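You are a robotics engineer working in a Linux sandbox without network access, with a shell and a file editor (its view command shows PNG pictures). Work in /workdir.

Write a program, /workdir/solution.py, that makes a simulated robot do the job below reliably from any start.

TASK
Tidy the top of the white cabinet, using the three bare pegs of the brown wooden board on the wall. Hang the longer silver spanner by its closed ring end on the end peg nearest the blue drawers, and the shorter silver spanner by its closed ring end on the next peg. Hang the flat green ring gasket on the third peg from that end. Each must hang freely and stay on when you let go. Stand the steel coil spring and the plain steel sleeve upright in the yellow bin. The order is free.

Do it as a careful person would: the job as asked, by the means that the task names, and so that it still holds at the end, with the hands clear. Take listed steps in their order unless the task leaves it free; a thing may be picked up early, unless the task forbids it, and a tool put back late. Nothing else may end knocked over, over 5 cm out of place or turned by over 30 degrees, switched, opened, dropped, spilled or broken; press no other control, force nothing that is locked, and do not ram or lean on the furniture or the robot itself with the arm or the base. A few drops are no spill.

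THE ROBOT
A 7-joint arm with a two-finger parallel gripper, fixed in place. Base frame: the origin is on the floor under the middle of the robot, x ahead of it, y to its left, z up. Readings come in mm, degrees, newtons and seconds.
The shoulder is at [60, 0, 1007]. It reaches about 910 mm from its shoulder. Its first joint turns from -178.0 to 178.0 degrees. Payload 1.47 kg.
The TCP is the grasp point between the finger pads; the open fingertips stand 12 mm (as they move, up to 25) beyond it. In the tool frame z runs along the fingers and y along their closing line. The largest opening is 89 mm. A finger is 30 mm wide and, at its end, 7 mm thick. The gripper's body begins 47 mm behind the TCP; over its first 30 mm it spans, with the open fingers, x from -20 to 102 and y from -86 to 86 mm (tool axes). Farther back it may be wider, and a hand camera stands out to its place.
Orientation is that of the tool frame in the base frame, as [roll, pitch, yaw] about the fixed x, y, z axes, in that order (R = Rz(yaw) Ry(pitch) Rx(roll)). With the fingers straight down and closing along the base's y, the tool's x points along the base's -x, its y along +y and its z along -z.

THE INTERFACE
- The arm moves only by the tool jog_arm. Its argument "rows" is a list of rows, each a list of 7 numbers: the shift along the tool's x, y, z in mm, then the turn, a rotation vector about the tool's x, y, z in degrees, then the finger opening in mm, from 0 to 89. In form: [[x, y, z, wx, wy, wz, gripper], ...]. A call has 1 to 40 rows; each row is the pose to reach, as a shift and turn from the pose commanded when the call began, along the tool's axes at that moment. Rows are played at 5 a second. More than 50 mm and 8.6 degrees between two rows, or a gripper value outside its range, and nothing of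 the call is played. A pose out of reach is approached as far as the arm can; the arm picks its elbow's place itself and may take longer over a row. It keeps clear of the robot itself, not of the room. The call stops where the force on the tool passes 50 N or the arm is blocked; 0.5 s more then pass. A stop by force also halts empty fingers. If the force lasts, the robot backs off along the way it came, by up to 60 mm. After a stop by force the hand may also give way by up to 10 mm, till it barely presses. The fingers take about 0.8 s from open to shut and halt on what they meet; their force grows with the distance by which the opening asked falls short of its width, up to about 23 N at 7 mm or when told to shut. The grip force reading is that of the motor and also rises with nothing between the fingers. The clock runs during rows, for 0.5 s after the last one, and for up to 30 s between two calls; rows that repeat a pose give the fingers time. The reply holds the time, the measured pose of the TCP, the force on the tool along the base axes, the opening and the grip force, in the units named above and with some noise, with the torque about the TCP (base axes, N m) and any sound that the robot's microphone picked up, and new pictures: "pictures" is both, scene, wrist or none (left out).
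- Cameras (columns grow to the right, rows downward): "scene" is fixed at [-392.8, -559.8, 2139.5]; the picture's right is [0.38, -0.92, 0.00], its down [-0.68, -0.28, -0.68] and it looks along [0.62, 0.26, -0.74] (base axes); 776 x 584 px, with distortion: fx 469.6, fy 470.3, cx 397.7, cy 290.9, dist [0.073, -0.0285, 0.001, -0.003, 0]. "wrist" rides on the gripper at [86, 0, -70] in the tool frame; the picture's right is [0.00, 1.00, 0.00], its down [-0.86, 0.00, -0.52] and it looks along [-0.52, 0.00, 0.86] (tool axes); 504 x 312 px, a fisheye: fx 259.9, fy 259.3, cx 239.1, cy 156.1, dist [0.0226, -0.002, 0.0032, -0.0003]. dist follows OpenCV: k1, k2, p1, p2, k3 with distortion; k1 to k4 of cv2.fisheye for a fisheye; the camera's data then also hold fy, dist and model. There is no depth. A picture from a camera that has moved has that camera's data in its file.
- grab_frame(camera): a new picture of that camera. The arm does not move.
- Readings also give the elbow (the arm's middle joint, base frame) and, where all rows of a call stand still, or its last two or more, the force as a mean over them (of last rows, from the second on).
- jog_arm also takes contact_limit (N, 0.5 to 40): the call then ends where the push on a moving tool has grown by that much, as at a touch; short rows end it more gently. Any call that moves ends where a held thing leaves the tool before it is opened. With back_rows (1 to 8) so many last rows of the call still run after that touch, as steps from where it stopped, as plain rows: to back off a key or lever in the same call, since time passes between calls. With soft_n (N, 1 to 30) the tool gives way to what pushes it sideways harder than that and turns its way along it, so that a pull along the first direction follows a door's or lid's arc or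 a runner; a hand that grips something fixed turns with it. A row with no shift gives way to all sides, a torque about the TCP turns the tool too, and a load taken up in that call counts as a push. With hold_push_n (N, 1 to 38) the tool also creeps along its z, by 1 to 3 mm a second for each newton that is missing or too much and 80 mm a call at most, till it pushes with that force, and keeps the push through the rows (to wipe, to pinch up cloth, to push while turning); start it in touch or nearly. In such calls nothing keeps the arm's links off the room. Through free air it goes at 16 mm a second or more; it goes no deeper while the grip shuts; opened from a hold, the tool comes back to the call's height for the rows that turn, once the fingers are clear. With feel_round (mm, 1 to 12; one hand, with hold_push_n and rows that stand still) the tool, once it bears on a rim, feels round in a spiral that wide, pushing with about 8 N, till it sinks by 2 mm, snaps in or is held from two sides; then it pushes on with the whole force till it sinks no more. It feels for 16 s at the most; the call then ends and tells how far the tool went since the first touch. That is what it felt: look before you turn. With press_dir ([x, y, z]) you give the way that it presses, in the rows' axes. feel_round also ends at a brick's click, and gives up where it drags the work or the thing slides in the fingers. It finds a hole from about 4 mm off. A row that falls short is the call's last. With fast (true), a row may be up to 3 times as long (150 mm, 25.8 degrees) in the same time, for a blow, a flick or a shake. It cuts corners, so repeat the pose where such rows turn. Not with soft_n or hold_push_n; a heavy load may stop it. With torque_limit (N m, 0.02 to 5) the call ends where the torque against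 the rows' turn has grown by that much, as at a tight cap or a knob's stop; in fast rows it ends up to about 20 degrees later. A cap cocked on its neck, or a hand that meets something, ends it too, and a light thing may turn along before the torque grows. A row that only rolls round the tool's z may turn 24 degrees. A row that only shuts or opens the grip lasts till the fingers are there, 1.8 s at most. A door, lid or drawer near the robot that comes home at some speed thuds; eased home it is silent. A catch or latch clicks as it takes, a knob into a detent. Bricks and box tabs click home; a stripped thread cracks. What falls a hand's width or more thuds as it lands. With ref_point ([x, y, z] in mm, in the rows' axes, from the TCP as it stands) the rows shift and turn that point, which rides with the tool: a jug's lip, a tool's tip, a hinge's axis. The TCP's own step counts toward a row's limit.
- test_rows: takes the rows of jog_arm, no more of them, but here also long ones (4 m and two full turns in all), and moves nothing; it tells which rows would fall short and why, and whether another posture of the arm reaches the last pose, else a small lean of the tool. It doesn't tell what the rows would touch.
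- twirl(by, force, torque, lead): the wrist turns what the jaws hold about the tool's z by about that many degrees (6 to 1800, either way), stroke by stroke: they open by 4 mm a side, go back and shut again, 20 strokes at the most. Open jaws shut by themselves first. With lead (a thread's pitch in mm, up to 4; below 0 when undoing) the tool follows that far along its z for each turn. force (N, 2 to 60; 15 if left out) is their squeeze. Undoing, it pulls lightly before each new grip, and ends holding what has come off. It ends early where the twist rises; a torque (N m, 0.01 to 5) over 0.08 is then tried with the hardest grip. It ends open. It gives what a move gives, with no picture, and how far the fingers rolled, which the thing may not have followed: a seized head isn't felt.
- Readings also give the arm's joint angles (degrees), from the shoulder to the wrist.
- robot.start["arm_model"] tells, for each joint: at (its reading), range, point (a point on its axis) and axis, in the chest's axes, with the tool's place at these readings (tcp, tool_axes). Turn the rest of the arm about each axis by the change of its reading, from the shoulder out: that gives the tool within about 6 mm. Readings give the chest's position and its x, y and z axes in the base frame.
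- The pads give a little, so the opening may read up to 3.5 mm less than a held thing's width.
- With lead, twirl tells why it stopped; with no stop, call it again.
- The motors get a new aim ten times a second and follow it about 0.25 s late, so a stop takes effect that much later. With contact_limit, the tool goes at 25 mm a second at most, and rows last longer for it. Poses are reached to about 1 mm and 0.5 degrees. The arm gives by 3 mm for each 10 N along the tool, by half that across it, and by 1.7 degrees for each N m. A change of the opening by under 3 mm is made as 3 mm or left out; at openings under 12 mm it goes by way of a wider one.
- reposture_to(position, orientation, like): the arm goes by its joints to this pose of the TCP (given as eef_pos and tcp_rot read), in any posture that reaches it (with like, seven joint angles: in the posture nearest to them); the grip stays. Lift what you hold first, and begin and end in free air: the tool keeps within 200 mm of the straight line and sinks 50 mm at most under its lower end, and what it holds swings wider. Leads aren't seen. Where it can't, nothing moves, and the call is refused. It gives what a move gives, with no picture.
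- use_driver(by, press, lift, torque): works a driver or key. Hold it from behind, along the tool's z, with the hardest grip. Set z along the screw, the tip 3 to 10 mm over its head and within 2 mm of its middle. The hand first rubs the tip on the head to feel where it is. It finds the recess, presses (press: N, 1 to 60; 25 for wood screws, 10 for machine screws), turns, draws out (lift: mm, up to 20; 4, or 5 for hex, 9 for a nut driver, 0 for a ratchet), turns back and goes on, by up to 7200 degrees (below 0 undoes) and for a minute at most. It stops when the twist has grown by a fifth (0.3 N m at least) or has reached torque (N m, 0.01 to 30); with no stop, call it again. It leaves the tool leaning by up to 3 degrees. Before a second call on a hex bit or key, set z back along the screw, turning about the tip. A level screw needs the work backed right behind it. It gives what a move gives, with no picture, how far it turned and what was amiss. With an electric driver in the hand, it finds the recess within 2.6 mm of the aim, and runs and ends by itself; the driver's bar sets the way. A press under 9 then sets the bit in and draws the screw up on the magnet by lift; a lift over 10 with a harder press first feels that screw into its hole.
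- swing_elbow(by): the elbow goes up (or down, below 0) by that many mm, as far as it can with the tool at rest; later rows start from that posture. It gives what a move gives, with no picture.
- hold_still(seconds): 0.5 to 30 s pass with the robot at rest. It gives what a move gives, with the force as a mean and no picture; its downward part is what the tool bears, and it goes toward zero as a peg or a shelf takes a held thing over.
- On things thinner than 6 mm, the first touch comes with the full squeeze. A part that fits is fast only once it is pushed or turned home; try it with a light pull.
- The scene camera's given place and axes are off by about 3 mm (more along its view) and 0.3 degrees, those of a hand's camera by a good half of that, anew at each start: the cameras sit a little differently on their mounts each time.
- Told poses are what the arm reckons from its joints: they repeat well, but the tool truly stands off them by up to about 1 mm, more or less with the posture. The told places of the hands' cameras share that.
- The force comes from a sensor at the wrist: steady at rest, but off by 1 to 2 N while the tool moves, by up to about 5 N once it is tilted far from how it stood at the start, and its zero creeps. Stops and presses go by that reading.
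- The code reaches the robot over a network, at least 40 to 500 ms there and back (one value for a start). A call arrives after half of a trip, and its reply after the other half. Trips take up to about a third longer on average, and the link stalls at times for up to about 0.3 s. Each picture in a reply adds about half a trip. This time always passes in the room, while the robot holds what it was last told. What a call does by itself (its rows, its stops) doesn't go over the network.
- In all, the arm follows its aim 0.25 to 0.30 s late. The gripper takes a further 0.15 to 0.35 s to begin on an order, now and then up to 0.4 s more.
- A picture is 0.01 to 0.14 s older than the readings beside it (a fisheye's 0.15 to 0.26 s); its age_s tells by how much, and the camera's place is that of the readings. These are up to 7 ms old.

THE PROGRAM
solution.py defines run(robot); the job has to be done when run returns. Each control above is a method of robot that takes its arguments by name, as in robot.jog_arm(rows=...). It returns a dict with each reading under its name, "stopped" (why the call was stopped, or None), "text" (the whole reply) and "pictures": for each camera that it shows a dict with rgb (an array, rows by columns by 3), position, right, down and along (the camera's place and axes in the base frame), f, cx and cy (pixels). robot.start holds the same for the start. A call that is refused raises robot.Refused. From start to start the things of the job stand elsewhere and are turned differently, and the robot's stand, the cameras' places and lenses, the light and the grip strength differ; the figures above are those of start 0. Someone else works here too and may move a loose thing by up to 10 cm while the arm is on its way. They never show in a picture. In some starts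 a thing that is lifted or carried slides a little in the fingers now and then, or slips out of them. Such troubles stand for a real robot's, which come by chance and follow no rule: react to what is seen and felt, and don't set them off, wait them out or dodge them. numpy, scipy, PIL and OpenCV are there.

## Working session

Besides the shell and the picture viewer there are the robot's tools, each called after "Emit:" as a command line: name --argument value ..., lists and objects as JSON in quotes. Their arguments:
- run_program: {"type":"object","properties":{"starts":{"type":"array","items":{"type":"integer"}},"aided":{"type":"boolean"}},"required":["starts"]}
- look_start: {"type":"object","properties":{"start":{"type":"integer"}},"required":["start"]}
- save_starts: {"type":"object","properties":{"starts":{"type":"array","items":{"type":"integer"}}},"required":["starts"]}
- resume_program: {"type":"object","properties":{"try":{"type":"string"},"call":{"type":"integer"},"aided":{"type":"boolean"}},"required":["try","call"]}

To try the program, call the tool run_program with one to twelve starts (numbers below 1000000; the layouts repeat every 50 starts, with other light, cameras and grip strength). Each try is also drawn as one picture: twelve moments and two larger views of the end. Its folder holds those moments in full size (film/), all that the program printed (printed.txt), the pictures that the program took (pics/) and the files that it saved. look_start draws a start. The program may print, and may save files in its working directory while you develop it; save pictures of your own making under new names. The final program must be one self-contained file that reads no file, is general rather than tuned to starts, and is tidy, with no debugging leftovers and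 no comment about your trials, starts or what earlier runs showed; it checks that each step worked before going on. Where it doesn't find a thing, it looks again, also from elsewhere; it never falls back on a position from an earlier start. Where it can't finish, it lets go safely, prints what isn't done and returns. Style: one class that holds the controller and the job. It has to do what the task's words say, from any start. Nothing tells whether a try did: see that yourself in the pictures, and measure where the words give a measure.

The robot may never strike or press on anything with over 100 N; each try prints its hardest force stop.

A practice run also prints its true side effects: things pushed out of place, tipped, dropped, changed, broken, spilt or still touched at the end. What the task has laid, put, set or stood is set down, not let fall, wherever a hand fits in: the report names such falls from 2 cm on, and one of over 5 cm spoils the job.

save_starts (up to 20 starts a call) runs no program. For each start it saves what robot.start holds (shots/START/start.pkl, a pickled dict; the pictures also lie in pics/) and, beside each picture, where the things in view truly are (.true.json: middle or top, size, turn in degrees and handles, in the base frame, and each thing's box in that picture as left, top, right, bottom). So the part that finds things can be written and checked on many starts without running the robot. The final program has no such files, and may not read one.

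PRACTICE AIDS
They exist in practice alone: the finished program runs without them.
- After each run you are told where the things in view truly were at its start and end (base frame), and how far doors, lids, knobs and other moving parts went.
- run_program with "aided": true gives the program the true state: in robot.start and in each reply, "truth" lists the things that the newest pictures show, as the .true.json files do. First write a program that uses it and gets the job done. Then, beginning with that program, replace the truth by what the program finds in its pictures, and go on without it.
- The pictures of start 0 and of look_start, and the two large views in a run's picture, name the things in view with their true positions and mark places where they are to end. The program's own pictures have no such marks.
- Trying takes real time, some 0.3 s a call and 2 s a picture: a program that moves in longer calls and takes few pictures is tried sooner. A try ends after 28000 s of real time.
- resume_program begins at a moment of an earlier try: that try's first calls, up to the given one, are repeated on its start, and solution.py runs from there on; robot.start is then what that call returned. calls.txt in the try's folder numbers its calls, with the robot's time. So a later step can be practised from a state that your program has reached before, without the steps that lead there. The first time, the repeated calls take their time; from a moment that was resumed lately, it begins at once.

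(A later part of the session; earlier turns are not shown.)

Emit:
run_program --starts '[110,111,112,113,114,115,116,117,118,119]' --aided true

```text
start 110: the program ran to its end; ended at 476 s after 287 calls; force stops 0; side effects: none; picture: runs/050_start110/film.png
truly, at the start (base frame, mm): twenty-two millimeter ring spanner middle [593.0, -88.0, 903.0], turned 0.0 degrees; seal ring board sixth peg top [575.0, 494.0, 1404.0], turned -90.0 degrees; fourteen millimeter ring spanner middle [552.0, -188.0, 903.0], turned 0.0 degrees; seal ring board fifth peg top [445.0, 494.0, 1404.0], turned -90.0 degrees; ring gasket middle [493.0, -375.0, 901.0], turned 90.0 degrees; seal ring board fourth peg top [315.0, 494.0, 1404.0], turned -90.0 degrees; seal spring middle [754.0, -287.0, 925.0], turned 109.0 degrees; yellow parts bin middle [719.0, -475.0, 935.0], turned -136.0 degrees; sleeve for shrinking middle [792.0, -182.0, 935.0], turned -96.0 degrees
truly, at the end (base frame, mm): twenty-two millimeter ring spanner middle [575.0, 497.0, 1267.0], turned 146.0 degrees; seal ring board sixth peg top [575.0, 494.0, 1404.0], turned -90.0 degrees; fourteen millimeter ring spanner middle [445.0, 496.0, 1311.0], turned -171.0 degrees; seal ring board fifth peg top [445.0, 494.0, 1404.0], turned -90.0 degrees; ring gasket middle [315.0, 491.0, 1374.0], turned 180.0 degrees; seal ring board fourth peg top [315.0, 494.0, 1404.0], turned -90.0 degrees; seal spring middle [674.0, -430.0, 929.0], turned 96.0 degrees; yellow parts bin middle [719.0, -475.0, 935.0], turned -136.0 degrees; sleeve for shrinking middle [737.0, -494.0, 939.0], turned -122.0 degrees; o-ring middle [185.0, 495.0, 1379.0], turned -180.0 degrees; o-ring middle [185.0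, 511.0, 1379.0], turned 180.0 degrees; o-ring middle [55.0, 495.0, 1379.0], turned -180.0 degrees; o-ring middle [55.0, 511.0, 1379.0], turned 180.0 degrees
truly, parts that move: o-ring drawer bank number nineteen drawer slides from 0 (shut) to 158 (open) mm: 0 at the start, 0 to 0 on the way, 0 at the end; o-ring drawer bank number thirty-two drawer slides from 0 (shut) to 158 (open) mm: 0 at the start, 0 to 0 on the way, 0 at the end; o-ring drawer bank number thirty-three drawer slides from 0 (shut) to 158 (open) mm: 0 at the start, 0 to 0 on the way, 0 at the end; o-ring drawer bank number twenty-six drawer slides from 0 (shut) to 158 (open) mm: 0 at the start, 0 to 0 on the way, 0 at the end; o-ring drawer bank number thirty-one drawer slides from 0 (shut) to 158 (open) mm: 0 at the start, 0 to 0 on the way, 0 at the end; o-ring drawer bank number twenty-seven drawer slides from 0 (shut) to 158 (open) mm: 0 at the start, 0 to 0 on the way, 0 at the end; o-ring drawer bank number twenty-five drawer slides from 0 (shut) to 158 (open) mm: 0 at the start, 0 to 0 on the way, 0 at the end; o-ring drawer bank number twenty drawer slides from 0 (shut) to 158 (open) mm: 0 at the start, 0 to 0 on the way, 0 at the end
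Setback: the sleeve is not seen where it was. [185]
All is done. [288]
real 519s robot 476s calls 288

start 111: the program ran to its end; ended at 476 s after 295 calls; force stops 0; side effects: none; picture: runs/050_start111/film.png
truly, at the start (base frame, mm): twenty-two millimeter ring spanner middle [415.0, -354.0, 903.0], turned -45.0 degrees; seal ring board sixth peg top [827.0, 84.0, 1404.0], turned -135.0 degrees; fourteen millimeter ring spanner middle [282.0, -445.0, 903.0], turned -133.0 degrees; seal ring board fifth peg top [735.0, 176.0, 1404.0], turned -135.0 degrees; ring gasket middle [179.0, -429.0, 901.0], turned -135.0 degrees; seal ring board fourth peg top [643.0, 268.0, 1404.0], turned -135.0 degrees; seal spring middle [491.0, -639.0, 925.0], turned -104.0 degrees; yellow parts bin middle [356.0, -741.0, 935.0], turned 117.0 degrees; sleeve for shrinking middle [529.0, -554.0, 935.0], turned 76.0 degrees; o-ring middle [552.0, 361.0, 1379.0], turned 135.0 degrees
truly, at the end (base frame, mm): twenty-two millimeter ring spanner middle [827.0, 86.0, 1267.0], turned 94.0 degrees; seal ring board sixth peg top [827.0, 84.0, 1404.0], turned -135.0 degrees; fourteen millimeter ring spanner middle [735.0, 176.0, 1311.0], turned -154.0 degrees; seal ring board fifth peg top [735.0, 176.0, 1404.0], turned -135.0 degrees; ring gasket middle [640.0, 266.0, 1374.0], turned -45.0 degrees; seal ring board fourth peg top [643.0, 268.0, 1404.0], turned -135.0 degrees; seal spring middle [402.0, -752.0, 929.0], turned -166.0 degrees; yellow parts bin middle [357.0, -742.0, 935.0], turned 116.0 degrees; sleeve for shrinking middle [335.0, -755.0, 939.0], turned 71.0 degrees; o-ring middle [552.0, 361.0, 1379.0], turned 135.0 degrees; o-ring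 middle [563.0, 372.0, 1379.0], turned 135.0 degrees; o-ring middle [460.0, 453.0, 1379.0], turned 135.0 degrees; o-ring middle [471.0, 464.0, 1379.0], turned 135.0 degrees
truly, parts that move: o-ring drawer bank number nineteen drawer slides from 0 (shut) to 158 (open) mm: 0 at the start, 0 to 0 on the way, 0 at the end; o-ring drawer bank number thirty-two drawer slides from 0 (shut) to 158 (open) mm: 0 at the start, 0 to 0 on the way, 0 at the end; o-ring drawer bank number thirty-one drawer slides from 0 (shut) to 158 (open) mm: 0 at the start, 0 to 0 on the way, 0 at the end; o-ring drawer bank number twenty-six drawer slides from 0 (shut) to 158 (open) mm: 0 at the start, 0 to 0 on the way, 0 at the end; o-ring drawer bank number twenty-five drawer slides from 0 (shut) to 158 (open) mm: 0 at the start, 0 to 0 on the way, 0 at the end; o-ring drawer bank number thirty-three drawer slides from 0 (shut) to 158 (open) mm: 0 at the start, 0 to 0 on the way, 0 at the end; o-ring drawer bank number twenty drawer slides from 0 (shut) to 158 (open) mm: 0 at the start, 0 to 0 on the way, 0 at the end; o-ring drawer bank number twenty-seven drawer slides from 0 (shut) to 158 (open) mm: 0 at the start, 0 to 0 on the way, 0 at the end
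All is done. [296]
real 497s robot 475s calls 296

start 112: the program ran to its end; ended at 762 s after 417 calls; force stops 0; side effects: hung gasket on the floor; picture: runs/050_start112/film.png
truly, at the start (base frame, mm): twenty-two millimeter ring spanner middle [469.0, -444.0, 903.0], turned -51.0 degrees; seal ring board sixth peg top [827.0, 13.0, 1404.0], turned -135.0 degrees; fourteen millimeter ring spanner middle [277.0, -443.0, 903.0], turned -66.0 degrees; seal ring board fifth peg top [735.0, 105.0, 1404.0], turned -135.0 degrees; ring gasket middle [180.0, -567.0, 901.0], turned -54.0 degrees; seal ring board fourth peg top [643.0, 197.0, 1404.0], turned -135.0 degrees; seal spring middle [401.0, -687.0, 925.0], turned 159.0 degrees; yellow parts bin middle [99.0, -791.0, 935.0], turned -55.0 degrees; sleeve for shrinking middle [491.0, -655.0, 935.0], turned -57.0 degrees; o-ring middle [552.0, 290.0, 1379.0], turned 135.0 degrees; o-ring middle [563.0, 301.0, 1379.0], turned 135.0 degrees
truly, at the end (base frame, mm): twenty-two millimeter ring spanner middle [829.0, 15.0, 1267.0], turned -71.0 degrees; seal ring board sixth peg top [827.0, 13.0, 1404.0], turned -135.0 degrees; fourteen millimeter ring spanner middle [736.0, 106.0, 1311.0], turned 20.0 degrees; seal ring board fifth peg top [735.0, 105.0, 1404.0], turned -135.0 degrees; ring gasket middle [498.0, 207.0, 1.0], turned 16.0 degrees; seal ring board fourth peg top [643.0, 197.0, 1404.0], turned -135.0 degrees; seal spring middle [122.0, -774.0, 929.0], turned 123.0 degrees; yellow parts bin middle [99.0, -791.0, 935.0], turned -55.0 degrees; sleeve for shrinking middle [49.0, -825.0, 939.0], turned -95.0 degrees; o-ring middle [552.0, 290.0, 1379.0], turned 135.0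 degrees; o-ring middle [563.0, 301.0, 1379.0], turned 135.0 degrees
truly, parts that move: o-ring drawer bank number nineteen drawer slides from 0 (shut) to 158 (open) mm: 0 at the start, 0 to 0 on the way, 0 at the end; o-ring drawer bank number twenty-five drawer slides from 0 (shut) to 158 (open) mm: 0 at the start, 0 to 0 on the way, 0 at the end; o-ring drawer bank number thirty-two drawer slides from 0 (shut) to 158 (open) mm: 0 at the start, 0 to 0 on the way, 0 at the end; o-ring drawer bank number thirty-three drawer slides from 0 (shut) to 158 (open) mm: 0 at the start, 0 to 0 on the way, 0 at the end; o-ring drawer bank number twenty-six drawer slides from 0 (shut) to 158 (open) mm: 0 at the start, 0 to 0 on the way, 0 at the end; o-ring drawer bank number thirty-one drawer slides from 0 (shut) to 158 (open) mm: 0 at the start, 0 to 0 on the way, 0 at the end; o-ring drawer bank number twenty-seven drawer slides from 0 (shut) to 158 (open) mm: 0 at the start, 0 to 0 on the way, 0 at the end; o-ring drawer bank number twenty drawer slides from 0 (shut) to 158 (open) mm: 0 at the start, 0 to 0 on the way, 0 at the end
Setback: the arm can't thread the longer spanner from where it stands. [54]
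Setback: the arm can't bring the longer spanner to its peg. [54]
Setback: the arm can't bring the longer spanner to its peg. [54]
Setback: the ring gasket left the fingers. [252]
Setback: the ring gasket is not found. [358]
Setback: the ring gasket is not found. [388]
Setback: the ring gasket is not found. [418]
Not done: the ring gasket is not hanging on its peg. [418]
The job could not be seen through. [418]
real 790s robot 761s calls 418

start 113: the program ran to its end; ended at 445 s after 258 calls; force stops 0; side effects: none; picture: runs/050_start113/film.png
truly, at the start (base frame, mm): twenty-two millimeter ring spanner middle [523.0, -99.0, 903.0], turned 6.0 degrees; seal ring board sixth peg top [525.0, 544.0, 1404.0], turned -90.0 degrees; fourteen millimeter ring spanner middle [484.0, -176.0, 903.0], turned -4.0 degrees; seal ring board fifth peg top [395.0, 544.0, 1404.0], turned -90.0 degrees; ring gasket middle [459.0, -321.0, 901.0], turned 100.0 degrees; seal ring board fourth peg top [265.0, 544.0, 1404.0], turned -90.0 degrees; seal spring middle [760.0, -276.0, 925.0], turned 51.0 degrees; yellow parts bin middle [639.0, -507.0, 935.0], turned -3.0 degrees; sleeve for shrinking middle [741.0, -40.0, 935.0], turned 174.0 degrees; o-ring drawer bank number thirty-one drawer middle [733.0, 38.0, 1251.0], slid to 0.0 (shut 0.0, open 158.0); o-ring drawer bank number twenty-five drawer middle [733.0, 38.0, 1346.0], slid to 0.0 (shut 0.0, open 158.0); o-ring drawer bank number thirty-two drawer middle [733.0, -117.0, 1251.0], slid to 0.0 (shut 0.0, open 158.0); o-ring drawer bank number twenty-six drawer middle [733.0, -117.0, 1346.0], slid to 0.0 (shut 0.0, open 158.0); o-ring drawer bank number nineteen drawer middle [733.0, 38.0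, 1441.0], slid to 0.0 (shut 0.0, open 158.0); o-ring drawer bank number twenty drawer middle [733.0, -117.0, 1441.0], slid to 0.0 (shut 0.0, open 158.0); o-ring drawer bank number thirteen drawer middle [733.0, 38.0, 1536.0], slid to 0.0 (shut 0.0, open 158.0)
truly, at the end (base frame, mm): twenty-two millimeter ring spanner middle [525.0, 548.0, 1267.0], turned -9.0 degrees; seal ring board sixth peg top [525.0, 544.0, 1404.0], turned -90.0 degrees; fourteen millimeter ring spanner middle [395.0, 546.0, 1311.0], turned -99.0 degrees; seal ring board fifth peg top [395.0, 544.0, 1404.0], turned -90.0 degrees; ring gasket middle [264.0, 541.0, 1373.0], turned 178.0 degrees; seal ring board fourth peg top [265.0, 544.0, 1404.0], turned -90.0 degrees; seal spring middle [639.0, -477.0, 929.0], turned 57.0 degrees; yellow parts bin middle [639.0, -507.0, 935.0], turned -3.0 degrees; sleeve for shrinking middle [636.0, -564.0, 939.0], turned 132.0 degrees; o-ring middle [135.0, 545.0, 1379.0], turned -180.0 degrees; o-ring middle [135.0, 561.0, 1379.0], turned 180.0 degrees; o-ring middle [5.0, 545.0, 1379.0], turned -180.0 degrees; o-ring middle [5.0, 561.0, 1379.0], turned 180.0 degrees
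truly, parts that move: o-ring drawer bank number thirty-one drawer slides from 0 (shut) to 158 (open) mm: 0 at the start, 0 to 0 on the way, 0 at the end; o-ring drawer bank number twenty-five drawer slides from 0 (shut) to 158 (open) mm: 0 at the start, 0 to 0 on the way, 0 at the end; o-ring drawer bank number thirty-two drawer slides from 0 (shut) to 158 (open) mm: 0 at the start, 0 to 0 on the way, 0 at the end; o-ring drawer bank number twenty-six drawer slides from 0 (shut) to 158 (open) mm: 0 at the start, 0 to 0 on the way, 0 at the end; o-ring drawer bank number nineteen drawer slides from 0 (shut) to 158 (open) mm: 0 at the start, 0 to 0 on the way, 0 at the end; o-ring drawer bank number twenty drawer slides from 0 (shut) to 158 (open) mm: 0 at the start, 0 to 0 on the way, 0 at the end; o-ring drawer bank number thirteen drawer slides from 0 (shut) to 158 (open) mm: 0 at the start, 0 to 0 on the way, 0 at the end; o-ring drawer bank number thirty-three drawer slides from 0 (shut) to 158 (open) mm: 0 at the start, 0 to 0 on the way, 0 at the end
All is done. [259]
real 448s robot 445s calls 259

start 114: the program ran to its end; ended at 445 s after 286 calls; force stops 0; side effects: none; picture: runs/050_start114/film.png
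truly, at the start (base frame, mm): twenty-two millimeter ring spanner middle [289.0, -409.0, 903.0], turned -45.0 degrees; seal ring board sixth peg top [685.0, 13.0, 1404.0], turned -135.0 degrees; fourteen millimeter ring spanner middle [175.0, -498.0, 903.0], turned -136.0 degrees; seal ring board fifth peg top [593.0, 105.0, 1404.0], turned -135.0 degrees; ring gasket middle [25.0, -496.0, 901.0], turned 48.0 degrees; seal ring board fourth peg top [501.0, 197.0, 1404.0], turned -135.0 degrees; seal spring middle [140.0, -850.0, 925.0], turned 119.0 degrees; yellow parts bin middle [321.0, -717.0, 935.0], turned -142.0 degrees; sleeve for shrinking middle [474.0, -643.0, 935.0], turned 113.0 degrees; o-ring middle [410.0, 290.0, 1379.0], turned 135.0 degrees; o-ring middle [422.0, 301.0, 1379.0], turned 135.0 degrees; o-ring middle [318.0, 382.0, 1379.0], turned 135.0 degrees; o-ring middle [330.0, 393.0, 1379.0], turned 135.0 degrees
truly, at the end (base frame, mm): twenty-two millimeter ring spanner middle [685.0, 14.0, 1267.0], turned 128.0 degrees; seal ring board sixth peg top [685.0, 13.0, 1404.0], turned -135.0 degrees; fourteen millimeter ring spanner middle [595.0, 108.0, 1311.0], turned 61.0 degrees; seal ring board fifth peg top [593.0, 105.0, 1404.0], turned -135.0 degrees; ring gasket middle [499.0, 196.0, 1373.0], turned 133.0 degrees; seal ring board fourth peg top [501.0, 197.0, 1404.0], turned -135.0 degrees; seal spring middle [299.0, -691.0, 929.0], turned 138.0 degrees; yellow parts bin middle [321.0, -717.0, 935.0], turned -142.0 degrees; sleeve for shrinking middle [336.0, -738.0, 939.0], turned 95.0 degrees; o-ring drawer bank number thirty-three drawer middle [255.0, -711.0, 1251.0], slid to 0.0 (shut 0.0, open 158.0); o-ring drawer bank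 number thirty-two drawer middle [364.0, -601.0, 1251.0], slid to 0.0 (shut 0.0, open 158.0); o-ring drawer bank number thirty-four drawer middle [145.0, -821.0, 1251.0], slid to 0.0 (shut 0.0, open 158.0); o-ring drawer bank number twenty-seven drawer middle [255.0, -711.0, 1346.0], slid to 0.0 (shut 0.0, open 158.0); seal parts cabinet carbon rings drawer middle [49.0, -614.0, 794.0], slid to 0.0 (shut 0.0, open 396.0); o-ring drawer bank number twenty-six drawer middle [364.0, -601.0, 1346.0], slid to 0.0 (shut 0.0, open 158.0); o-ring drawer bank number thirty-one drawer middle [474.0, -492.0, 1251.0], slid to 0.0 (shut 0.0, open 158.0)
truly, parts that move: o-ring drawer bank number nineteen drawer slides from 0 (shut) to 158 (open) mm: 0 at the start, 0 to 0 on the way, 0 at the end; o-ring drawer bank number thirteen drawer slides from 0 (shut) to 158 (open) mm: 0 at the start, 0 to 0 on the way, 0 at the end; o-ring drawer bank number thirty-two drawer slides from 0 (shut) to 158 (open) mm: 0 at the start, 0 to 0 on the way, 0 at the end; o-ring drawer bank number twenty-six drawer slides from 0 (shut) to 158 (open) mm: 0 at the start, 0 to 0 on the way, 0 at the end; o-ring drawer bank number thirty-one drawer slides from 0 (shut) to 158 (open) mm: 0 at the start, 0 to 0 on the way, 0 at the end; o-ring drawer bank number thirty-three drawer slides from 0 (shut) to 158 (open) mm: 0 at the start, 0 to 0 on the way, 0 at the end; o-ring drawer bank number twenty-five drawer slides from 0 (shut) to 158 (open) mm: 0 at the start, 0 to 0 on the way, 0 at the end; o-ring drawer bank number twenty-seven drawer slides from 0 (shut) to 158 (open) mm: 0 at the start, 0 to 0 on the way, 0 at the end
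All is done. [287]
real 465s robot 445s calls 287

start 115: the program ran to its end; ended at 840 s after 429 calls; force stops 0; side effects: none; picture: runs/050_start115/film.png
truly, at the start (base frame, mm): twenty-two millimeter ring spanner middle [316.0, -452.0, 903.0], turned -45.0 degrees; seal ring board sixth peg top [721.0, -22.0, 1404.0], turned -135.0 degrees; fourteen millimeter ring spanner middle [194.0, -538.0, 903.0], turned 52.0 degrees; seal ring board fifth peg top [629.0, 70.0, 1404.0], turned -135.0 degrees; ring gasket middle [81.0, -528.0, 901.0], turned -135.0 degrees; seal ring board fourth peg top [537.0, 162.0, 1404.0], turned -135.0 degrees; seal spring middle [243.0, -634.0, 925.0], turned 133.0 degrees; yellow parts bin middle [35.0, -778.0, 935.0], turned 67.0 degrees; sleeve for shrinking middle [378.0, -629.0, 935.0], turned 100.0 degrees; o-ring middle [446.0, 255.0, 1379.0], turned 135.0 degrees; o-ring middle [457.0, 266.0, 1379.0], turned 135.0 degrees; o-ring middle [354.0, 347.0, 1379.0], turned 135.0 degrees; o-ring middle [365.0, 358.0, 1379.0], turned 135.0 degrees
truly, at the end (base frame, mm): twenty-two millimeter ring spanner middle [722.0, -21.0, 1267.0], turned -97.0 degrees; seal ring board sixth peg top [721.0, -22.0, 1404.0], turned -135.0 degrees; fourteen millimeter ring spanner middle [630.0, 71.0, 1311.0], turned 7.0 degrees; seal ring board fifth peg top [629.0, 70.0, 1404.0], turned -135.0 degrees; ring gasket middle [534.0, 159.0, 1374.0], turned -46.0 degrees; seal ring board fourth peg top [537.0, 162.0, 1404.0], turned -135.0 degrees; seal spring middle [56.0, -817.0, 929.0], turned 72.0 degrees; yellow parts bin middle [35.0, -778.0, 935.0], turned 67.0 degrees; sleeve for shrinking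 middle [12.0, -770.0, 939.0], turned 164.0 degrees; o-ring middle [446.0, 255.0, 1379.0], turned 135.0 degrees; o-ring middle [457.0, 266.0, 1379.0], turned 135.0 degrees; o-ring middle [354.0, 347.0, 1379.0], turned 135.0 degrees; o-ring middle [365.0, 358.0, 1379.0], turned 135.0 degrees
truly, parts that move: o-ring drawer bank number nineteen drawer slides from 0 (shut) to 158 (open) mm: 0 at the start, 0 to 0 on the way, 0 at the end; o-ring drawer bank number thirteen drawer slides from 0 (shut) to 158 (open) mm: 0 at the start, 0 to 0 on the way, 0 at the end; o-ring drawer bank number thirty-two drawer slides from 0 (shut) to 158 (open) mm: 0 at the start, 0 to 0 on the way, 0 at the end; o-ring drawer bank number thirty-three drawer slides from 0 (shut) to 158 (open) mm: 0 at the start, 0 to 0 on the way, 0 at the end; o-ring drawer bank number twenty-six drawer slides from 0 (shut) to 158 (open) mm: 0 at the start, 0 to 0 on the way, 0 at the end; o-ring drawer bank number thirty-one drawer slides from 0 (shut) to 158 (open) mm: 0 at the start, 0 to 0 on the way, 0 at the end; o-ring drawer bank number twenty-seven drawer slides from 0 (shut) to 158 (open) mm: 0 at the start, 0 to 0 on the way, 0 at the end; o-ring drawer bank number twenty-five drawer slides from 0 (shut) to 158 (open) mm: 0 at the start, 0 to 0 on the way, 0 at the end
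Setback: the sleeve left the fingers. [191]
Setback: the fingers shut to 50 mm at the sleeve. [261]
Setback: the sleeve is not seen where it was. [282]
Setback: the sleeve left the fingers. [319]
Setback: the sleeve left the fingers. [361]
All is done. [430]
real 1180s robot 839s calls 430

start 116: the program ran to its end; ended at 621 s after 331 calls; force stops 0; side effects: none; picture: runs/050_start116/film.png
truly, at the start (base frame, mm): twenty-two millimeter ring spanner middle [483.0, 89.0, 903.0], turned 11.0 degrees; seal ring board sixth peg top [475.0, 694.0, 1404.0], turned -90.0 degrees; fourteen millimeter ring spanner middle [472.0, -11.0, 903.0], turned 1.0 degrees; seal ring board fifth peg top [345.0, 694.0, 1404.0], turned -90.0 degrees; ring gasket middle [444.0, -114.0, 901.0], turned -82.0 degrees; seal ring board fourth peg top [215.0, 694.0, 1404.0], turned -90.0 degrees; seal spring middle [784.0, -147.0, 925.0], turned 114.0 degrees; yellow parts bin middle [632.0, -281.0, 935.0], turned 85.0 degrees; sleeve for shrinking middle [767.0, 123.0, 935.0], turned 96.0 degrees; o-ring drawer bank number thirty-two drawer middle [683.0, 33.0, 1251.0], slid to 0.0 (shut 0.0, open 158.0); o-ring drawer bank number twenty-six drawer middle [683.0, 33.0, 1346.0], slid to 0.0 (shut 0.0, open 158.0); o-ring drawer bank number thirty-three drawer middle [683.0, -122.0, 1251.0], slid to 0.0 (shut 0.0, open 158.0); o-ring drawer bank number thirty-one drawer middle [683.0, 188.0, 1251.0], slid to 0.0 (shut 0.0, open 158.0); o-ring drawer bank number twenty-seven drawer middle [683.0, -122.0, 1346.0], slid to 0.0 (shut 0.0, open 158.0); o-ring drawer bank number twenty-five drawer middle [683.0, 188.0, 1346.0], slid to 0.0 (shut 0.0, open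 158.0); o-ring drawer bank number twenty drawer middle [683.0, 33.0, 1441.0], slid to 0.0 (shut 0.0, open 158.0)
truly, at the end (base frame, mm): twenty-two millimeter ring spanner middle [475.0, 695.0, 1266.0], turned 164.0 degrees; seal ring board sixth peg top [475.0, 694.0, 1404.0], turned -90.0 degrees; fourteen millimeter ring spanner middle [345.0, 696.0, 1311.0], turned 55.0 degrees; seal ring board fifth peg top [345.0, 694.0, 1404.0], turned -90.0 degrees; ring gasket middle [215.0, 691.0, 1374.0], turned -1.0 degrees; seal ring board fourth peg top [215.0, 694.0, 1404.0], turned -90.0 degrees; seal spring middle [606.0, -279.0, 929.0], turned 169.0 degrees; yellow parts bin middle [632.0, -281.0, 935.0], turned 85.0 degrees; sleeve for shrinking middle [694.0, -287.0, 939.0], turned 57.0 degrees; o-ring drawer bank number thirty-four drawer middle [683.0, -277.0, 1251.0], slid to 0.0 (shut 0.0, open 158.0); packing foam middle [730.0, -470.0, 913.0]; seal parts cabinet carbon rings drawer middle [469.0, -200.0, 794.0], slid to 0.0 (shut 0.0, open 396.0); o-ring drawer bank number thirty-five drawer middle [683.0, -432.0, 1251.0], slid to 0.0 (shut 0.0, open 158.0); o-ring drawer bank number thirty-three drawer middle [683.0, -122.0, 1251.0], slid to 0.0 (shut 0.0, open 158.0); o-ring drawer bank number twenty-eight drawer middle [683.0, -277.0, 1346.0], slid to 0.0 (shut 0.0, open 158.0); o-ring drawer bank number twenty-nine drawer middle [683.0, -432.0, 1346.0], slid to 0.0 (shut 0.0, open 158.0)
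truly, parts that move: o-ring drawer bank number thirty-two drawer slides from 0 (shut) to 158 (open) mm: 0 at the start, 0 to 0 on the way, 0 at the end; o-ring drawer bank number twenty-six drawer slides from 0 (shut) to 158 (open) mm: 0 at the start, 0 to 0 on the way, 0 at the end; o-ring drawer bank number thirty-three drawer slides from 0 (shut) to 158 (open) mm: 0 at the start, 0 to 0 on the way, 0 at the end; o-ring drawer bank number thirty-one drawer slides from 0 (shut) to 158 (open) mm: 0 at the start, 0 to 0 on the way, 0 at the end; o-ring drawer bank number twenty-seven drawer slides from 0 (shut) to 158 (open) mm: 0 at the start, 0 to 0 on the way, 0 at the end; o-ring drawer bank number twenty-five drawer slides from 0 (shut) to 158 (open) mm: 0 at the start, 0 to 0 on the way, 0 at the end; o-ring drawer bank number twenty drawer slides from 0 (shut) to 158 (open) mm: 0 at the start, 0 to 0 on the way, 0 at the end; o-ring drawer bank number thirty-four drawer slides from 0 (shut) to 158 (open) mm: 0 at the start, 0 to 0 on the way, 0 at the end
Setback: the coil spring is not seen where it was. [216]
All is done. [332]
real 637s robot 620s calls 332

start 117: the program ran to its end; ended at 552 s after 288 calls; force stops 0; side effects: none; picture: runs/050_start117/film.png
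truly, at the start (base frame, mm): twenty-two millimeter ring spanner middle [357.0, -290.0, 903.0], turned 126.0 degrees; seal ring board sixth peg top [756.0, 155.0, 1404.0], turned -135.0 degrees; fourteen millimeter ring spanner middle [235.0, -295.0, 903.0], turned 133.0 degrees; seal ring board fifth peg top [664.0, 247.0, 1404.0], turned -135.0 degrees; ring gasket middle [91.0, -373.0, 901.0], turned -102.0 degrees; seal ring board fourth peg top [572.0, 339.0, 1404.0], turned -135.0 degrees; seal spring middle [331.0, -709.0, 925.0], turned -98.0 degrees; yellow parts bin middle [8.0, -694.0, 935.0], turned -8.0 degrees; sleeve for shrinking middle [214.0, -427.0, 935.0], turned 35.0 degrees; o-ring drawer bank number thirty-one drawer middle [545.0, -350.0, 1251.0], slid to 0.0 (shut 0.0, open 158.0); o-ring drawer bank number twenty-five drawer middle [545.0, -350.0, 1346.0], slid to 0.0 (shut 0.0, open 158.0)
truly, at the end (base frame, mm): twenty-two millimeter ring spanner middle [757.0, 156.0, 1266.0], turned 134.0 degrees; seal ring board sixth peg top [756.0, 155.0, 1404.0], turned -135.0 degrees; fourteen millimeter ring spanner middle [665.0, 248.0, 1311.0], turned 1.0 degrees; seal ring board fifth peg top [664.0, 247.0, 1404.0], turned -135.0 degrees; ring gasket middle [569.0, 336.0, 1370.0], turned -43.0 degrees; seal ring board fourth peg top [572.0, 339.0, 1404.0], turned -135.0 degrees; seal spring middle [11.0, -668.0, 929.0], turned -123.0 degrees; yellow parts bin middle [8.0, -694.0, 935.0], turned -8.0 degrees; sleeve for shrinking middle [4.0, -730.0, 939.0], turned 10.0 degrees; o-ring middle [481.0, 432.0, 1379.0], turned 135.0 degrees; o-ring middle [492.0, 443.0, 1379.0], turned 135.0 degrees; o-ring middle [389.0, 523.0, 1379.0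], turned 135.0 degrees; o-ring middle [400.0, 535.0, 1379.0], turned 135.0 degrees
truly, parts that move: o-ring drawer bank number thirty-one drawer slides from 0 (shut) to 158 (open) mm: 0 at the start, 0 to 0 on the way, 0 at the end; o-ring drawer bank number twenty-five drawer slides from 0 (shut) to 158 (open) mm: 0 at the start, 0 to 0 on the way, 0 at the end; o-ring drawer bank number nineteen drawer slides from 0 (shut) to 158 (open) mm: 0 at the start, 0 to 0 on the way, 0 at the end; o-ring drawer bank number thirty-two drawer slides from 0 (shut) to 158 (open) mm: 0 at the start, 0 to 0 on the way, 0 at the end; o-ring drawer bank number twenty-six drawer slides from 0 (shut) to 158 (open) mm: 0 at the start, 0 to 0 on the way, 0 at the end; o-ring drawer bank number thirty-three drawer slides from 0 (shut) to 158 (open) mm: 0 at the start, 0 to 0 on the way, 0 at the end; o-ring drawer bank number twenty-seven drawer slides from 0 (shut) to 158 (open) mm: 0 at the start, 0 to 0 on the way, 0 at the end; o-ring drawer bank number twenty drawer slides from 0 (shut) to 158 (open) mm: 0 at the start, 0 to 0 on the way, 0 at the end
All is done. [289]
real 600s robot 551s calls 289

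start 118: the program ran to its end; ended at 529 s after 310 calls; force stops 0; side effects: none; picture: runs/050_start118/film.png
truly, at the start (base frame, mm): twenty-two millimeter ring spanner middle [314.0, -342.0, 903.0], turned -45.0 degrees; seal ring board sixth peg top [756.0, 84.0, 1404.0], turned -135.0 degrees; fourteen millimeter ring spanner middle [188.0, -437.0, 903.0], turned -44.0 degrees; seal ring board fifth peg top [664.0, 176.0, 1404.0], turned -135.0 degrees; ring gasket middle [57.0, -431.0, 901.0], turned -144.0 degrees; seal ring board fourth peg top [572.0, 268.0, 1404.0], turned -135.0 degrees; seal spring middle [460.0, -578.0, 925.0], turned 49.0 degrees; yellow parts bin middle [-2.0, -751.0, 935.0], turned -119.0 degrees; sleeve for shrinking middle [341.0, -755.0, 935.0], turned -103.0 degrees; o-ring middle [481.0, 361.0, 1379.0], turned 135.0 degrees
truly, at the end (base frame, mm): twenty-two millimeter ring spanner middle [759.0, 86.0, 1267.0], turned -41.0 degrees; seal ring board sixth peg top [756.0, 84.0, 1404.0], turned -135.0 degrees; fourteen millimeter ring spanner middle [665.0, 178.0, 1311.0], turned -170.0 degrees; seal ring board fifth peg top [664.0, 176.0, 1404.0], turned -135.0 degrees; ring gasket middle [568.0, 266.0, 1370.0], turned -45.0 degrees; seal ring board fourth peg top [572.0, 268.0, 1404.0], turned -135.0 degrees; seal spring middle [-41.0, -756.0, 929.0], turned 0.0 degrees; yellow parts bin middle [-2.0, -751.0, 935.0], turned -119.0 degrees; sleeve for shrinking middle [49.0, -780.0, 939.0], turned -91.0 degrees; o-ring middle [481.0, 361.0, 1379.0], turned 135.0 degrees; o-ring middle [492.0, 372.0, 1379.0], turned 135.0 degrees; o-ring middle [389.0, 453.0, 1379.0], turned 135.0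 degrees; o-ring middle [400.0, 464.0, 1379.0], turned 135.0 degrees
truly, parts that move: o-ring drawer bank number nineteen drawer slides from 0 (shut) to 158 (open) mm: 0 at the start, 0 to 0 on the way, 0 at the end; o-ring drawer bank number twenty-five drawer slides from 0 (shut) to 158 (open) mm: 0 at the start, 0 to 0 on the way, 0 at the end; o-ring drawer bank number thirteen drawer slides from 0 (shut) to 158 (open) mm: 0 at the start, 0 to 0 on the way, 0 at the end; o-ring drawer bank number thirty-one drawer slides from 0 (shut) to 158 (open) mm: 0 at the start, 0 to 0 on the way, 0 at the end; o-ring drawer bank number twenty-six drawer slides from 0 (shut) to 158 (open) mm: 0 at the start, 0 to 0 on the way, 0 at the end; o-ring drawer bank number thirty-two drawer slides from 0 (shut) to 158 (open) mm: 0 at the start, 0 to 0 on the way, 0 at the end; o-ring drawer bank number twenty drawer slides from 0 (shut) to 158 (open) mm: 0 at the start, 0 to 0 on the way, 0 at the end; o-ring drawer bank number thirty-three drawer slides from 0 (shut) to 158 (open) mm: 0 at the start, 0 to 0 on the way, 0 at the end
Setback: the coil spring left the fingers. [201]
All is done. [311]
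real 590s robot 529s calls 311

start 119: the program ran to its end; ended at 1109 s after 531 calls; force stops 0; side effects: spring tipped; spring on the floor; picture: runs/050_start119/film.png
truly, at the start (base frame, mm): twenty-two millimeter ring spanner middle [542.0, 122.0, 903.0], turned -177.0 degrees; seal ring board sixth peg top [475.0, 694.0, 1404.0], turned -90.0 degrees; fourteen millimeter ring spanner middle [434.0, 5.0, 903.0], turned -33.0 degrees; seal ring board fifth peg top [345.0, 694.0, 1404.0], turned -90.0 degrees; ring gasket middle [412.0, -175.0, 901.0], turned -66.0 degrees; seal ring board fourth peg top [215.0, 694.0, 1404.0], turned -90.0 degrees; seal spring middle [674.0, -39.0, 925.0], turned -125.0 degrees; yellow parts bin middle [725.0, -254.0, 935.0], turned -8.0 degrees; sleeve for shrinking middle [813.0, -97.0, 935.0], turned 78.0 degrees; o-ring drawer bank number thirty-two drawer middle [683.0, 33.0, 1251.0], slid to 0.0 (shut 0.0, open 158.0); o-ring drawer bank number thirty-three drawer middle [683.0, -122.0, 1251.0], slid to 0.0 (shut 0.0, open 158.0); o-ring drawer bank number twenty-six drawer middle [683.0, 33.0, 1346.0], slid to 0.0 (shut 0.0, open 158.0); o-ring drawer bank number twenty-seven drawer middle [683.0, -122.0, 1346.0], slid to 0.0 (shut 0.0, open 158.0); o-ring drawer bank number thirty-one drawer middle [683.0, 188.0, 1251.0], slid to 0.0 (shut 0.0, open 158.0); o-ring drawer bank number twenty drawer middle [683.0, 33.0, 1441.0], slid to 0.0 (shut 0.0, open 158.0); o-ring drawer bank number twenty-five drawer middle [683.0, 188.0, 1346.0], slid to 0.0 (shut 0.0, open 158.0)
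truly, at the end (base frame, mm): twenty-two millimeter ring spanner middle [475.0, 695.0, 1267.0], turned -152.0 degrees; seal ring board sixth peg top [475.0, 694.0, 1404.0], turned -90.0 degrees; fourteen millimeter ring spanner middle [345.0, 695.0, 1311.0], turned -149.0 degrees; seal ring board fifth peg top [345.0, 694.0, 1404.0], turned -90.0 degrees; ring gasket middle [215.0, 689.0, 1370.0], turned 0.0 degrees; seal ring board fourth peg top [215.0, 694.0, 1404.0], turned -90.0 degrees; seal spring middle [659.0, 470.0, 22.0], turned 173.0 degrees; yellow parts bin middle [723.0, -254.0, 935.0], turned -8.0 degrees; sleeve for shrinking middle [755.0, -230.0, 939.0], turned 111.0 degrees; packing foam middle [730.0, -470.0, 913.0]; o-ring drawer bank number thirty-four drawer middle [683.0, -277.0, 1251.0], slid to 0.0 (shut 0.0, open 158.0); o-ring drawer bank number thirty-five drawer middle [683.0, -432.0, 1251.0], slid to 0.0 (shut 0.0, open 158.0); seal parts cabinet carbon rings drawer middle [469.0, -200.0, 794.0], slid to 0.0 (shut 0.0, open 396.0); o-ring drawer bank number thirty-three drawer middle [683.0, -122.0, 1251.0], slid to 0.0 (shut 0.0, open 158.0); o-ring drawer bank number twenty-eight drawer middle [683.0, -277.0, 1346.0], slid to 0.0 (shut 0.0, open 158.0); o-ring drawer bank number twenty-nine drawer middle [683.0, -432.0, 1346.0], slid to 0.0 (shut 0.0, open 158.0)
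truly, parts that move: o-ring drawer bank number thirty-two drawer slides from 0 (shut) to 158 (open) mm: 0 at the start, 0 to 0 on the way, 0 at the end; o-ring drawer bank number thirty-three drawer slides from 0 (shut) to 158 (open) mm: 0 at the start, 0 to 0 on the way, 0 at the end; o-ring drawer bank number twenty-six drawer slides from 0 (shut) to 158 (open) mm: 0 at the start, 0 to 0 on the way, 0 at the end; o-ring drawer bank number twenty-seven drawer slides from 0 (shut) to 158 (open) mm: 0 at the start, 0 to 0 on the way, 0 at the end; o-ring drawer bank number thirty-one drawer slides from 0 (shut) to 158 (open) mm: 0 at the start, 0 to 0 on the way, 0 at the end; o-ring drawer bank number twenty drawer slides from 0 (shut) to 158 (open) mm: 0 at the start, 0 to 0 on the way, 0 at the end; o-ring drawer bank number twenty-five drawer slides from 0 (shut) to 158 (open) mm: 0 at the start, 0 to 0 on the way, 0 at the end; o-ring drawer bank number nineteen drawer slides from 0 (shut) to 158 (open) mm: 0 at the start, 0 to 0 on the way, 0 at the end
Setback: the coil spring left the fingers. [214]
Setback: the coil spring left the fingers. [269]
Setback: the coil spring left the fingers. [398]
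Setback: the coil spring is not found. [425]
Setback: the coil spring is not seen where it was. [455]
Setback: the coil spring is not found. [479]
Setback: the coil spring is not found. [507]
Setback: the coil spring is not found. [532]
Not done: the coil spring is not standing in the bin. [532]
The job could not be seen through. [532]
real 1602s robot 1108s calls 532
```

```bash
cd /workdir; f=runs/050_start112/calls.log; n=$(grep -n "left the fingers" $f | head -1 | cut -d: -f1); sed -n "$((n-42)),$((n+6))p" $f | sed 's/>sweep>in_halves//g' | cut -c1-210; echo; grep -n -B6 -A3 "can't thread" $f | sed 's/>sweep>in_halves//g' | cut -c1-210
```

```text
213 take>go_in>jog jog 5 t 404.2 at [ -48.2 -866.7  933.5] q [-76  18   2  99  -1  63 -29] F [-0.1, 0.3, 0.0] w 43.7   real 1.8
215 take>go_in>see_around>look ['wrist']
   locate take>go_in>see_around>see_again gasket 1 0.57 [ -48.6 -908.8  900. ] 0 err [-0.  -0.7  0. ]
   locate take>go_in>see_around bin 1 0.03 [   -1.5 -1017.9   900. ] -159 err [-53.2 109.8   0. ] -59.0
   locate take>go_in>see_around sleeve 1 0.00 [ 234. -751.  900.] 0 tilt 0/0 err [ 0.4 -0.5  0. ]
   locate take>go_in>see_around spring 1 0.00 [ 194. -836.  900.] 0 tilt 0/0 err [1.5 0.8 0. ]
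216 take>jog jog 1 t 407.0 at [ -48.9 -868.5  930.5] q [-76  19   2  98  -1  63 -29] F [0.1, 0.3, -0.1] w 43.7   real 0.8
217 take>jog jog 5 t 408.9 at [ -48.1 -868.   923.8] q [-76  19   2 100  -1  61 -29] F [-0.1, 0.5, 0.1] w 43.7 stopped in row 5: the force on the tool changed by as much as was asked; the commanded pose now lie
218 take>grip jog 8 t 412.6 at [ -46.7 -867.   925.1] q [-76  19   2 100  -1  61 -29] F [2.1, 1.7, 5.7] w 26.0   real 3.3
219 take>back_out>jog jog 11 t 415.6 at [ -50.1 -867.9 1019.8] q [-75  16   1  88   0  76 -29] F [0.0, 0.3, -0.7] w 26.0   real 3.2
221 take>look ['wrist']
   fit take>see_load 0.57 [ 0.8  0.9  2.9 -0.4]
222 hang>travel>get_to>sweep>jog jog 5 t 419.8 at [   8.7 -875.2 1034.9] q [-73   9   2 104  -9  43 -44] F [-0.1, 0.2, -0.8] w 25.5   real 3.1
223 hang>travel>get_to>sweep rep 0 t 421.1 at [   8.7 -876.  1034. ] q [-63   9  -9 104  -6  43 -46] F [-0.1, 0.3, -0.5] w 25.5   real 1.4
224 hang>travel>get_to>sweep rep 0 t 422.4 at [  30.  -863.8 1053.4] q [-54   5 -16 112  -8  27 -54] F [0.1, -0.1, -0.6] w 25.2   real 1.5
225 hang>travel>get_to>sweep rep 0 t 423.6 at [  41.8 -844.2 1076. ] q [-54   2 -15 120 -11  11 -62] F [0.1, 0.0, -0.5] w 25.2   real 1.7
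226 hang>travel>get_to>sweep>jog jog 5 t 425.5 at [  33.4 -774.1 1124.7] q [-30  -5 -36 135 -16 -22 -80] F [0.2, -0.5, -0.4] w 25.2   real 2.0
227 hang>travel>get_to>sweep rep 0 t 426.6 at [  33.5 -774.6 1124.7] q [-30  -5 -36 135 -16 -22 -80] F [0.1, -0.3, -0.5] w 25.2   real 1.1
228 hang>travel>get_to>sweep>jog jog 5 t 428.3 at [   8.9 -734.  1144.1] q [-31  -7 -35 143 -18 -39 -86] F [0.0, -0.5, -0.4] w 25.2   real 1.9
229 hang>travel>get_to>sweep rep 0 t 429.5 at [   9.7 -734.4 1145.4] q [-23  -8 -42 143 -18 -38 -88] F [0.1, -0.6, -0.4] w 25.2   real 1.3
230 hang>travel>get_to>sweep>jog jog 5 t 431.4 at [ -29.7 -696.7 1161.4] q [-24 -10 -41 151 -20 -56 -94] F [0.1, -0.5, -0.5] w 25.2   real 1.9
231 hang>travel>get_to>sweep rep 0 t 432.4 at [ -29.3 -696.7 1162. ] q [-18 -11 -46 151 -20 -55 -96] F [0.1, -0.6, -0.5] w 25.2   real 1.1
232 hang>travel>get_to>sweep>jog jog 5 t 434.2 at [ -20.3 -766.1 1158.1] q [-22 -14 -46 146 -15 -40 -95] F [0.2, -0.4, -0.2] w 25.2   real 1.8
233 hang>travel>get_to>sweep rep 0 t 435.3 at [ -20.4 -766.  1157.8] q [-16 -16 -50 147 -12 -39 -99] F [0.1, -0.4, -0.2] w 25.2   real 1.1
234 hang>travel>get_to>sweep>jog jog 5 t 437.0 at [ -22.1 -814.8 1134. ] q [-14 -20 -57 142 -14 -23 -94] F [-0.1, -0.3, -0.4] w 25.2   real 1.8
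235 hang>travel>get_to>sweep rep 0 t 438.2 at [ -22.1 -814.7 1133.5] q [  -9  -23  -58  143   -1  -23 -107] F [-0.1, -0.3, -0.5] w 25.2   real 1.3
236 hang>travel>get_to>sweep>jog jog 5 t 440.0 at [ -26.5 -835.  1100.8] q [  -3  -29  -66  139   -2   -7 -106] F [0.2, -0.3, -0.3] w 25.2   real 1.9
237 hang>travel>get_to>sweep rep 0 t 441.1 at [ -26.4 -834.8 1099.4] q [  -3  -29  -63  139   14   -7 -119] F [0.3, -0.2, -0.5] w 25.2   real 1.2
238 hang>travel>get_to>sweep rep 0 t 442.4 at [ -29.9 -821.6 1069.3] q [   3  -36  -71  135   16   10 -119] F [0.0, -0.3, -0.4] w 25.2   real 1.5
239 hang>travel>get_to>sweep rep 0 t 443.6 at [ -35.1 -788.7 1053.8] q [   8  -43  -77  131   25   25 -125] F [0.1, -0.3, -0.5] w 25.2   real 1.4
240 hang>travel>get_to>sweep>jog jog 5 t 445.4 at [ -43.8 -749.6 1069.1] q [  14  -55  -81  127   27   38 -126] F [0.2, -0.4, -0.4] w 25.2   real 1.7
241 hang>travel>get_to>sweep rep 0 t 446.5 at [ -43.6 -749.7 1068.7] q [  13  -49  -82  126   35   41 -132] F [0.2, -0.3, -0.5] w 25.2   real 1.7
242 hang>travel>get_to>sweep>jog jog 5 t 448.3 at [ -58.4 -723.3 1106.3] q [  18  -62  -85  124   39   52 -135] F [0.2, -0.8, -0.2] w 25.2   real 2.0
243 hang>travel>get_to>sweep rep 0 t 449.5 at [ -58.4 -723.8 1106.8] q [  17  -56  -87  123   45   56 -139] F [-0.1, -0.5, -0.3] w 25.2   real 1.3
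244 hang>travel>get_to>sweep>jog jog 5 t 451.4 at [ -79.4 -730.7 1160.1] q [  21  -70  -88  119   50   66 -144] F [0.0, -0.5, -0.4] w 25.2   real 2.3
245 hang>travel>get_to>sweep rep 0 t 452.5 at [ -79.4 -730.2 1159.6] q [  22  -61  -92  119   58   72 -148] F [0.0, -0.5, -0.2] w 25.2   real 1.2
246 hang>travel>get_to>sweep>jog jog 10 t 455.3 at [-108.9 -640.5 1345.9] q [  16  -56  -66  120   74   64 -140] F [0.0, -0.3, -0.5] w 25.2   real 3.0
247 hang>travel>get_to>sweep rep 0 t 456.2 at [-109.  -640.5 1345.9] q [  15  -54  -67  120   76   67 -140] F [0.2, -0.4, -0.4] w 25.2   real 1.0
248 hang>travel>get_to>sweep>jog jog 10 t 459.0 at [-165.9 -487.3 1449.5] q [  15  -50  -44  121   89   56 -134] F [-0.3, -0.5, -0.2] w 25.2   real 3.1
249 hang>travel>get_to>sweep rep 0 t 460.1 at [-166.3 -487.2 1450.7] q [   7  -44  -42  121   95   63 -134] F [0.0, -0.4, -0.4] w 25.2   real 1.3
250 hang>travel>get_to>sweep>jog jog 10 t 462.9 at [-230.6 -310.1 1462. ] q [  13  -39  -23  122  109   51 -129] F [0.0, -0.4, -0.3] w 24.7   real 3.2
251 hang>travel>get_to>sweep rep 0 t 463.6 at [-230.5 -310.2 1461.9] q [  12  -39  -23  122  109   51 -129] F [0.0, -0.6, 0.1] w 16.9 the held thing left the tool; the commanded pose is now the measured one  re
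SAY Setback: the ring gasket left the fingers.
252 open_hand>grip jog 4 t 465.8 at [-230.5 -310.2 1461.9] q [  12  -39  -23  122  109   51 -129] F [-0.1, -0.5, 0.2] w 0.0   real 1.6
253 open_hand>grip jog 4 t 468.4 at [-230.5 -310.2 1461.9] q [  12  -39  -23  122  109   51 -129] F [-0.1, -0.6, 0.1] w 88.9   real 1.6
254 survey>look_down>face>get_to>sweep rep 0 t 471.5 at [ -50.3 -729.1 1175. ] q [-51 -17 -12 112   9  55 -24] F [0.2, 0.2, 0.0] w 88.9   real 2.1
256 survey>look_down>look ['wrist']
257 survey>look_down>face>get_to>sweep rep 0 t 475.1 at [ -60.  -786.3 1160.9] q [-24 -27 -33 125 -48  42  31] F [0.2, -0.1, -0.3] w 88.9   real 1.4
258 survey>look_down>face>get_to>sweep rep 0 t 477.2 at [ -21.1 -683.  1098.1] q [   5  -38  -54  138 -108   29   88] F [0.1, 0.0, 0.0] w 88.9   real 1.4

60-48 hang>travel>get_to>sweep>jog jog 10 t 91.7 at [  10.4 -180.1 1282.6] q [ -62   28   60   71   34   52 -102] F [0.1, -0.4, -2.9] w 22.4   real 2.7
61-49 hang>travel>get_to>sweep rep 0 t 92.8 at [   9.7 -179.5 1282.3] q [ -58   26   52   70   40   55 -104] F [-0.1, -0.6, -2.9] w 22.4   real 1.4
62-50 hang>travel>get_to>sweep>jog jog 10 t 95.6 at [  -0.7 -122.8 1358.5] q [-51  33  57  63  56  47 -81] F [0.0, -0.5, -3.1] w 22.4   real 2.7
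63-51 hang>travel>get_to>sweep rep 0 t 96.7 at [  -1.1 -122.3 1357.1] q [-47  31  48  62  63  51 -83] F [0.1, -0.3, -3.5] w 22.4   real 1.2
64-53 hang>aim_at_peg>look ['wrist']
65-   fit hang>aim_at_peg>see_load 0.47 [ 1.7  0.9  2.5 13.4]
66:SAY Setback: the arm can't thread the longer spanner from where it stands.
67-SAY Setback: the arm can't bring the longer spanner to its peg.
68-SAY Setback: the arm can't bring the longer spanner to its peg.
69-54 park>set_down>travel>get_to>sweep>jog jog 5 t 130.2 at [ -24.4 -196.6 1380. ] q [-64  11  49  80  76  52 -87] F [0.2, -0.1, -2.9] w 22.4   real 26.8
```

```bash
cd /workdir; for s in 119 115 118; do f=runs/050_start$s/calls.log; echo == $s; grep -E -B1 "left the fingers" $f | grep -v "^--" | sed 's/>sweep>in_halves//g' | cut -c1-230; grep -E "PLAN|TRUTH|SAY" $f | cut -c1-150 | tail -22; done
```

```text
== 119
213 stand_in_bin>set_down>travel>get_to>sweep>jog jog 5 t 357.4 at [  83.1 -928.5 1036.8] q [-19 -10  -4 130  24  27 -54] F [1.4, 0.2, -1.0] w 33.1 stopped in row 5: the held thing left the tool; the commanded pose is now the meas
SAY Setback: the coil spring left the fingers.
268 stand_in_bin>set_down>go_in>jog jog 5 t 440.4 at [  197.4 -1014.6  1022.5] q [-18  16  -9 103  32  26 -42] F [1.3, -0.2, -0.7] w 32.9 stopped in row 5: the held thing left the tool; the commanded pose is now the measured one  
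SAY Setback: the coil spring left the fingers.
397 park>set_down>travel>get_to>sweep>jog jog 10 t 698.3 at [   64.6 -1052.4  1129.6] q [-58  -7  12 123  93  47 -84] F [2.0, -0.4, -1.3] w 33.6 stopped in row 10: the held thing left the tool; the commanded pose is now the measur
SAY Setback: the coil spring left the fingers.
   TRUTH moved long [542.0, 122.0, 903.0] [467.0, 73.0, 903.0] tilt 0
PLAN longer spanner tilt 0  cost 0 merit 37 
PLAN shorter spanner tilt 0  cost 0 merit 40 
PLAN ring gasket tilt 0  cost 0 merit 39 
PLAN coil spring tilt 40  cost 5 merit 22 
SAY Setback: the coil spring left the fingers.
PLAN coil spring tilt 40  cost 5 merit 21 
SAY Setback: the coil spring left the fingers.
PLAN sleeve tilt 50  cost 6 merit 9 
PLAN coil spring tilt 125 LYING cost 18 merit -8 park
   TRUTH moved spring [706.0, -286.0, 926.0] [462.0, -332.0, 922.0] tilt 90
PLAN coil spring tilt 65 LYING cost 0 merit 8 park
SAY Setback: the coil spring left the fingers.
   TRUTH moved spring [462.0, -332.0, 922.0] [659.0, 470.0, 22.0] tilt 90
SAY Setback: the coil spring is not found.
PLAN coil spring tilt 65 LYING cost 0 merit 7 park
SAY Setback: the coil spring is not seen where it was.
SAY Setback: the coil spring is not found.
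SAY Setback: the coil spring is not found.
SAY Setback: the coil spring is not found.
SAY Not done: the coil spring is not standing in the bin.
SAY The job could not be seen through.
== 115
190 take>back_out>jog jog 20 t 333.2 at [  55.4 -669.1 1062.7] q [-58  -6  -4 123  -2  28   2] F [0.4, -0.2, 0.0] w 33.5 stopped in row 19: the held thing left the tool; the commanded pose is now the measured one  real 4.9
SAY Setback: the sleeve left the fingers.
318 take>back_out>jog jog 20 t 599.6 at [  86.8 -703.7  990.5] q [ -91   17   28   98   -5   52 -150] F [0.3, -0.5, 0.3] w 32.9 stopped in row 12: the held thing left the tool; the commanded pose is now the measured one  real 2.6
SAY Setback: the sleeve left the fingers.
360 park>set_down>travel>get_to>sweep>jog jog 10 t 719.7 at [ -38.  -755.5 1038. ] q [-68  11 -10  92   4  81 -65] F [0.6, -0.6, 0.8] w 60.1 stopped in row 10: the held thing left the tool; the commanded pose is now the measured o
SAY Setback: the sleeve left the fingers.
PLAN longer spanner tilt 0  cost 0 merit 36 
PLAN shorter spanner tilt 0  cost 0 merit 40 
PLAN ring gasket tilt 0  cost 0 merit 39 
PLAN sleeve tilt 35  cost 7 merit 28 
SAY Setback: the sleeve left the fingers.
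   TRUTH moved sleeve [378.0, -629.0, 935.0] [323.0, -629.0, 924.0] tilt 94
PLAN coil spring tilt 35  cost 4 merit 28 
PLAN sleeve tilt 120f LYING cost 15 merit 17 park
SAY Setback: the fingers shut to 50 mm at the sleeve.
PLAN sleeve tilt 90e LYING cost 13 merit 17 park
SAY Setback: the sleeve is not seen where it was.
PLAN sleeve tilt 105f LYING cost 15 merit 13 park
SAY Setback: the sleeve left the fingers.
   TRUTH moved sleeve [323.0, -629.0, 923.0] [441.0, -582.0, 924.0] tilt 94
PLAN sleeve tilt 90e LYING cost 14 merit 16 park
SAY Setback: the sleeve left the fingers.
   TRUTH moved sleeve [441.0, -582.0, 924.0] [214.0, -450.0, 935.0] tilt 0
PLAN sleeve tilt 29  cost 4 merit 35 
SAY All is done.
== 118
200 take>back_out>jog jog 23 t 335.3 at [ 202.5 -717.   991.3] q [-49  13  -7 114  32  16 -38] F [0.1, 0.8, 0.3] w 32.8 stopped in row 9: the held thing left the tool; the commanded pose is now the measured one  real 2.4
SAY Setback: the coil spring left the fingers.
PLAN longer spanner tilt 0  cost 0 merit 38 
PLAN shorter spanner tilt 0  cost 0 merit 39 
PLAN ring gasket tilt 0  cost 0 merit 39 
PLAN coil spring tilt 40  cost 5 merit 27 
SAY Setback: the coil spring left the fingers.
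   TRUTH moved spring [460.0, -578.0, 925.0] [440.0, -544.0, 925.0] tilt 0
PLAN coil spring tilt 35  cost 5 merit 29 
PLAN sleeve tilt 50  cost 9 merit 26 
SAY All is done.
```

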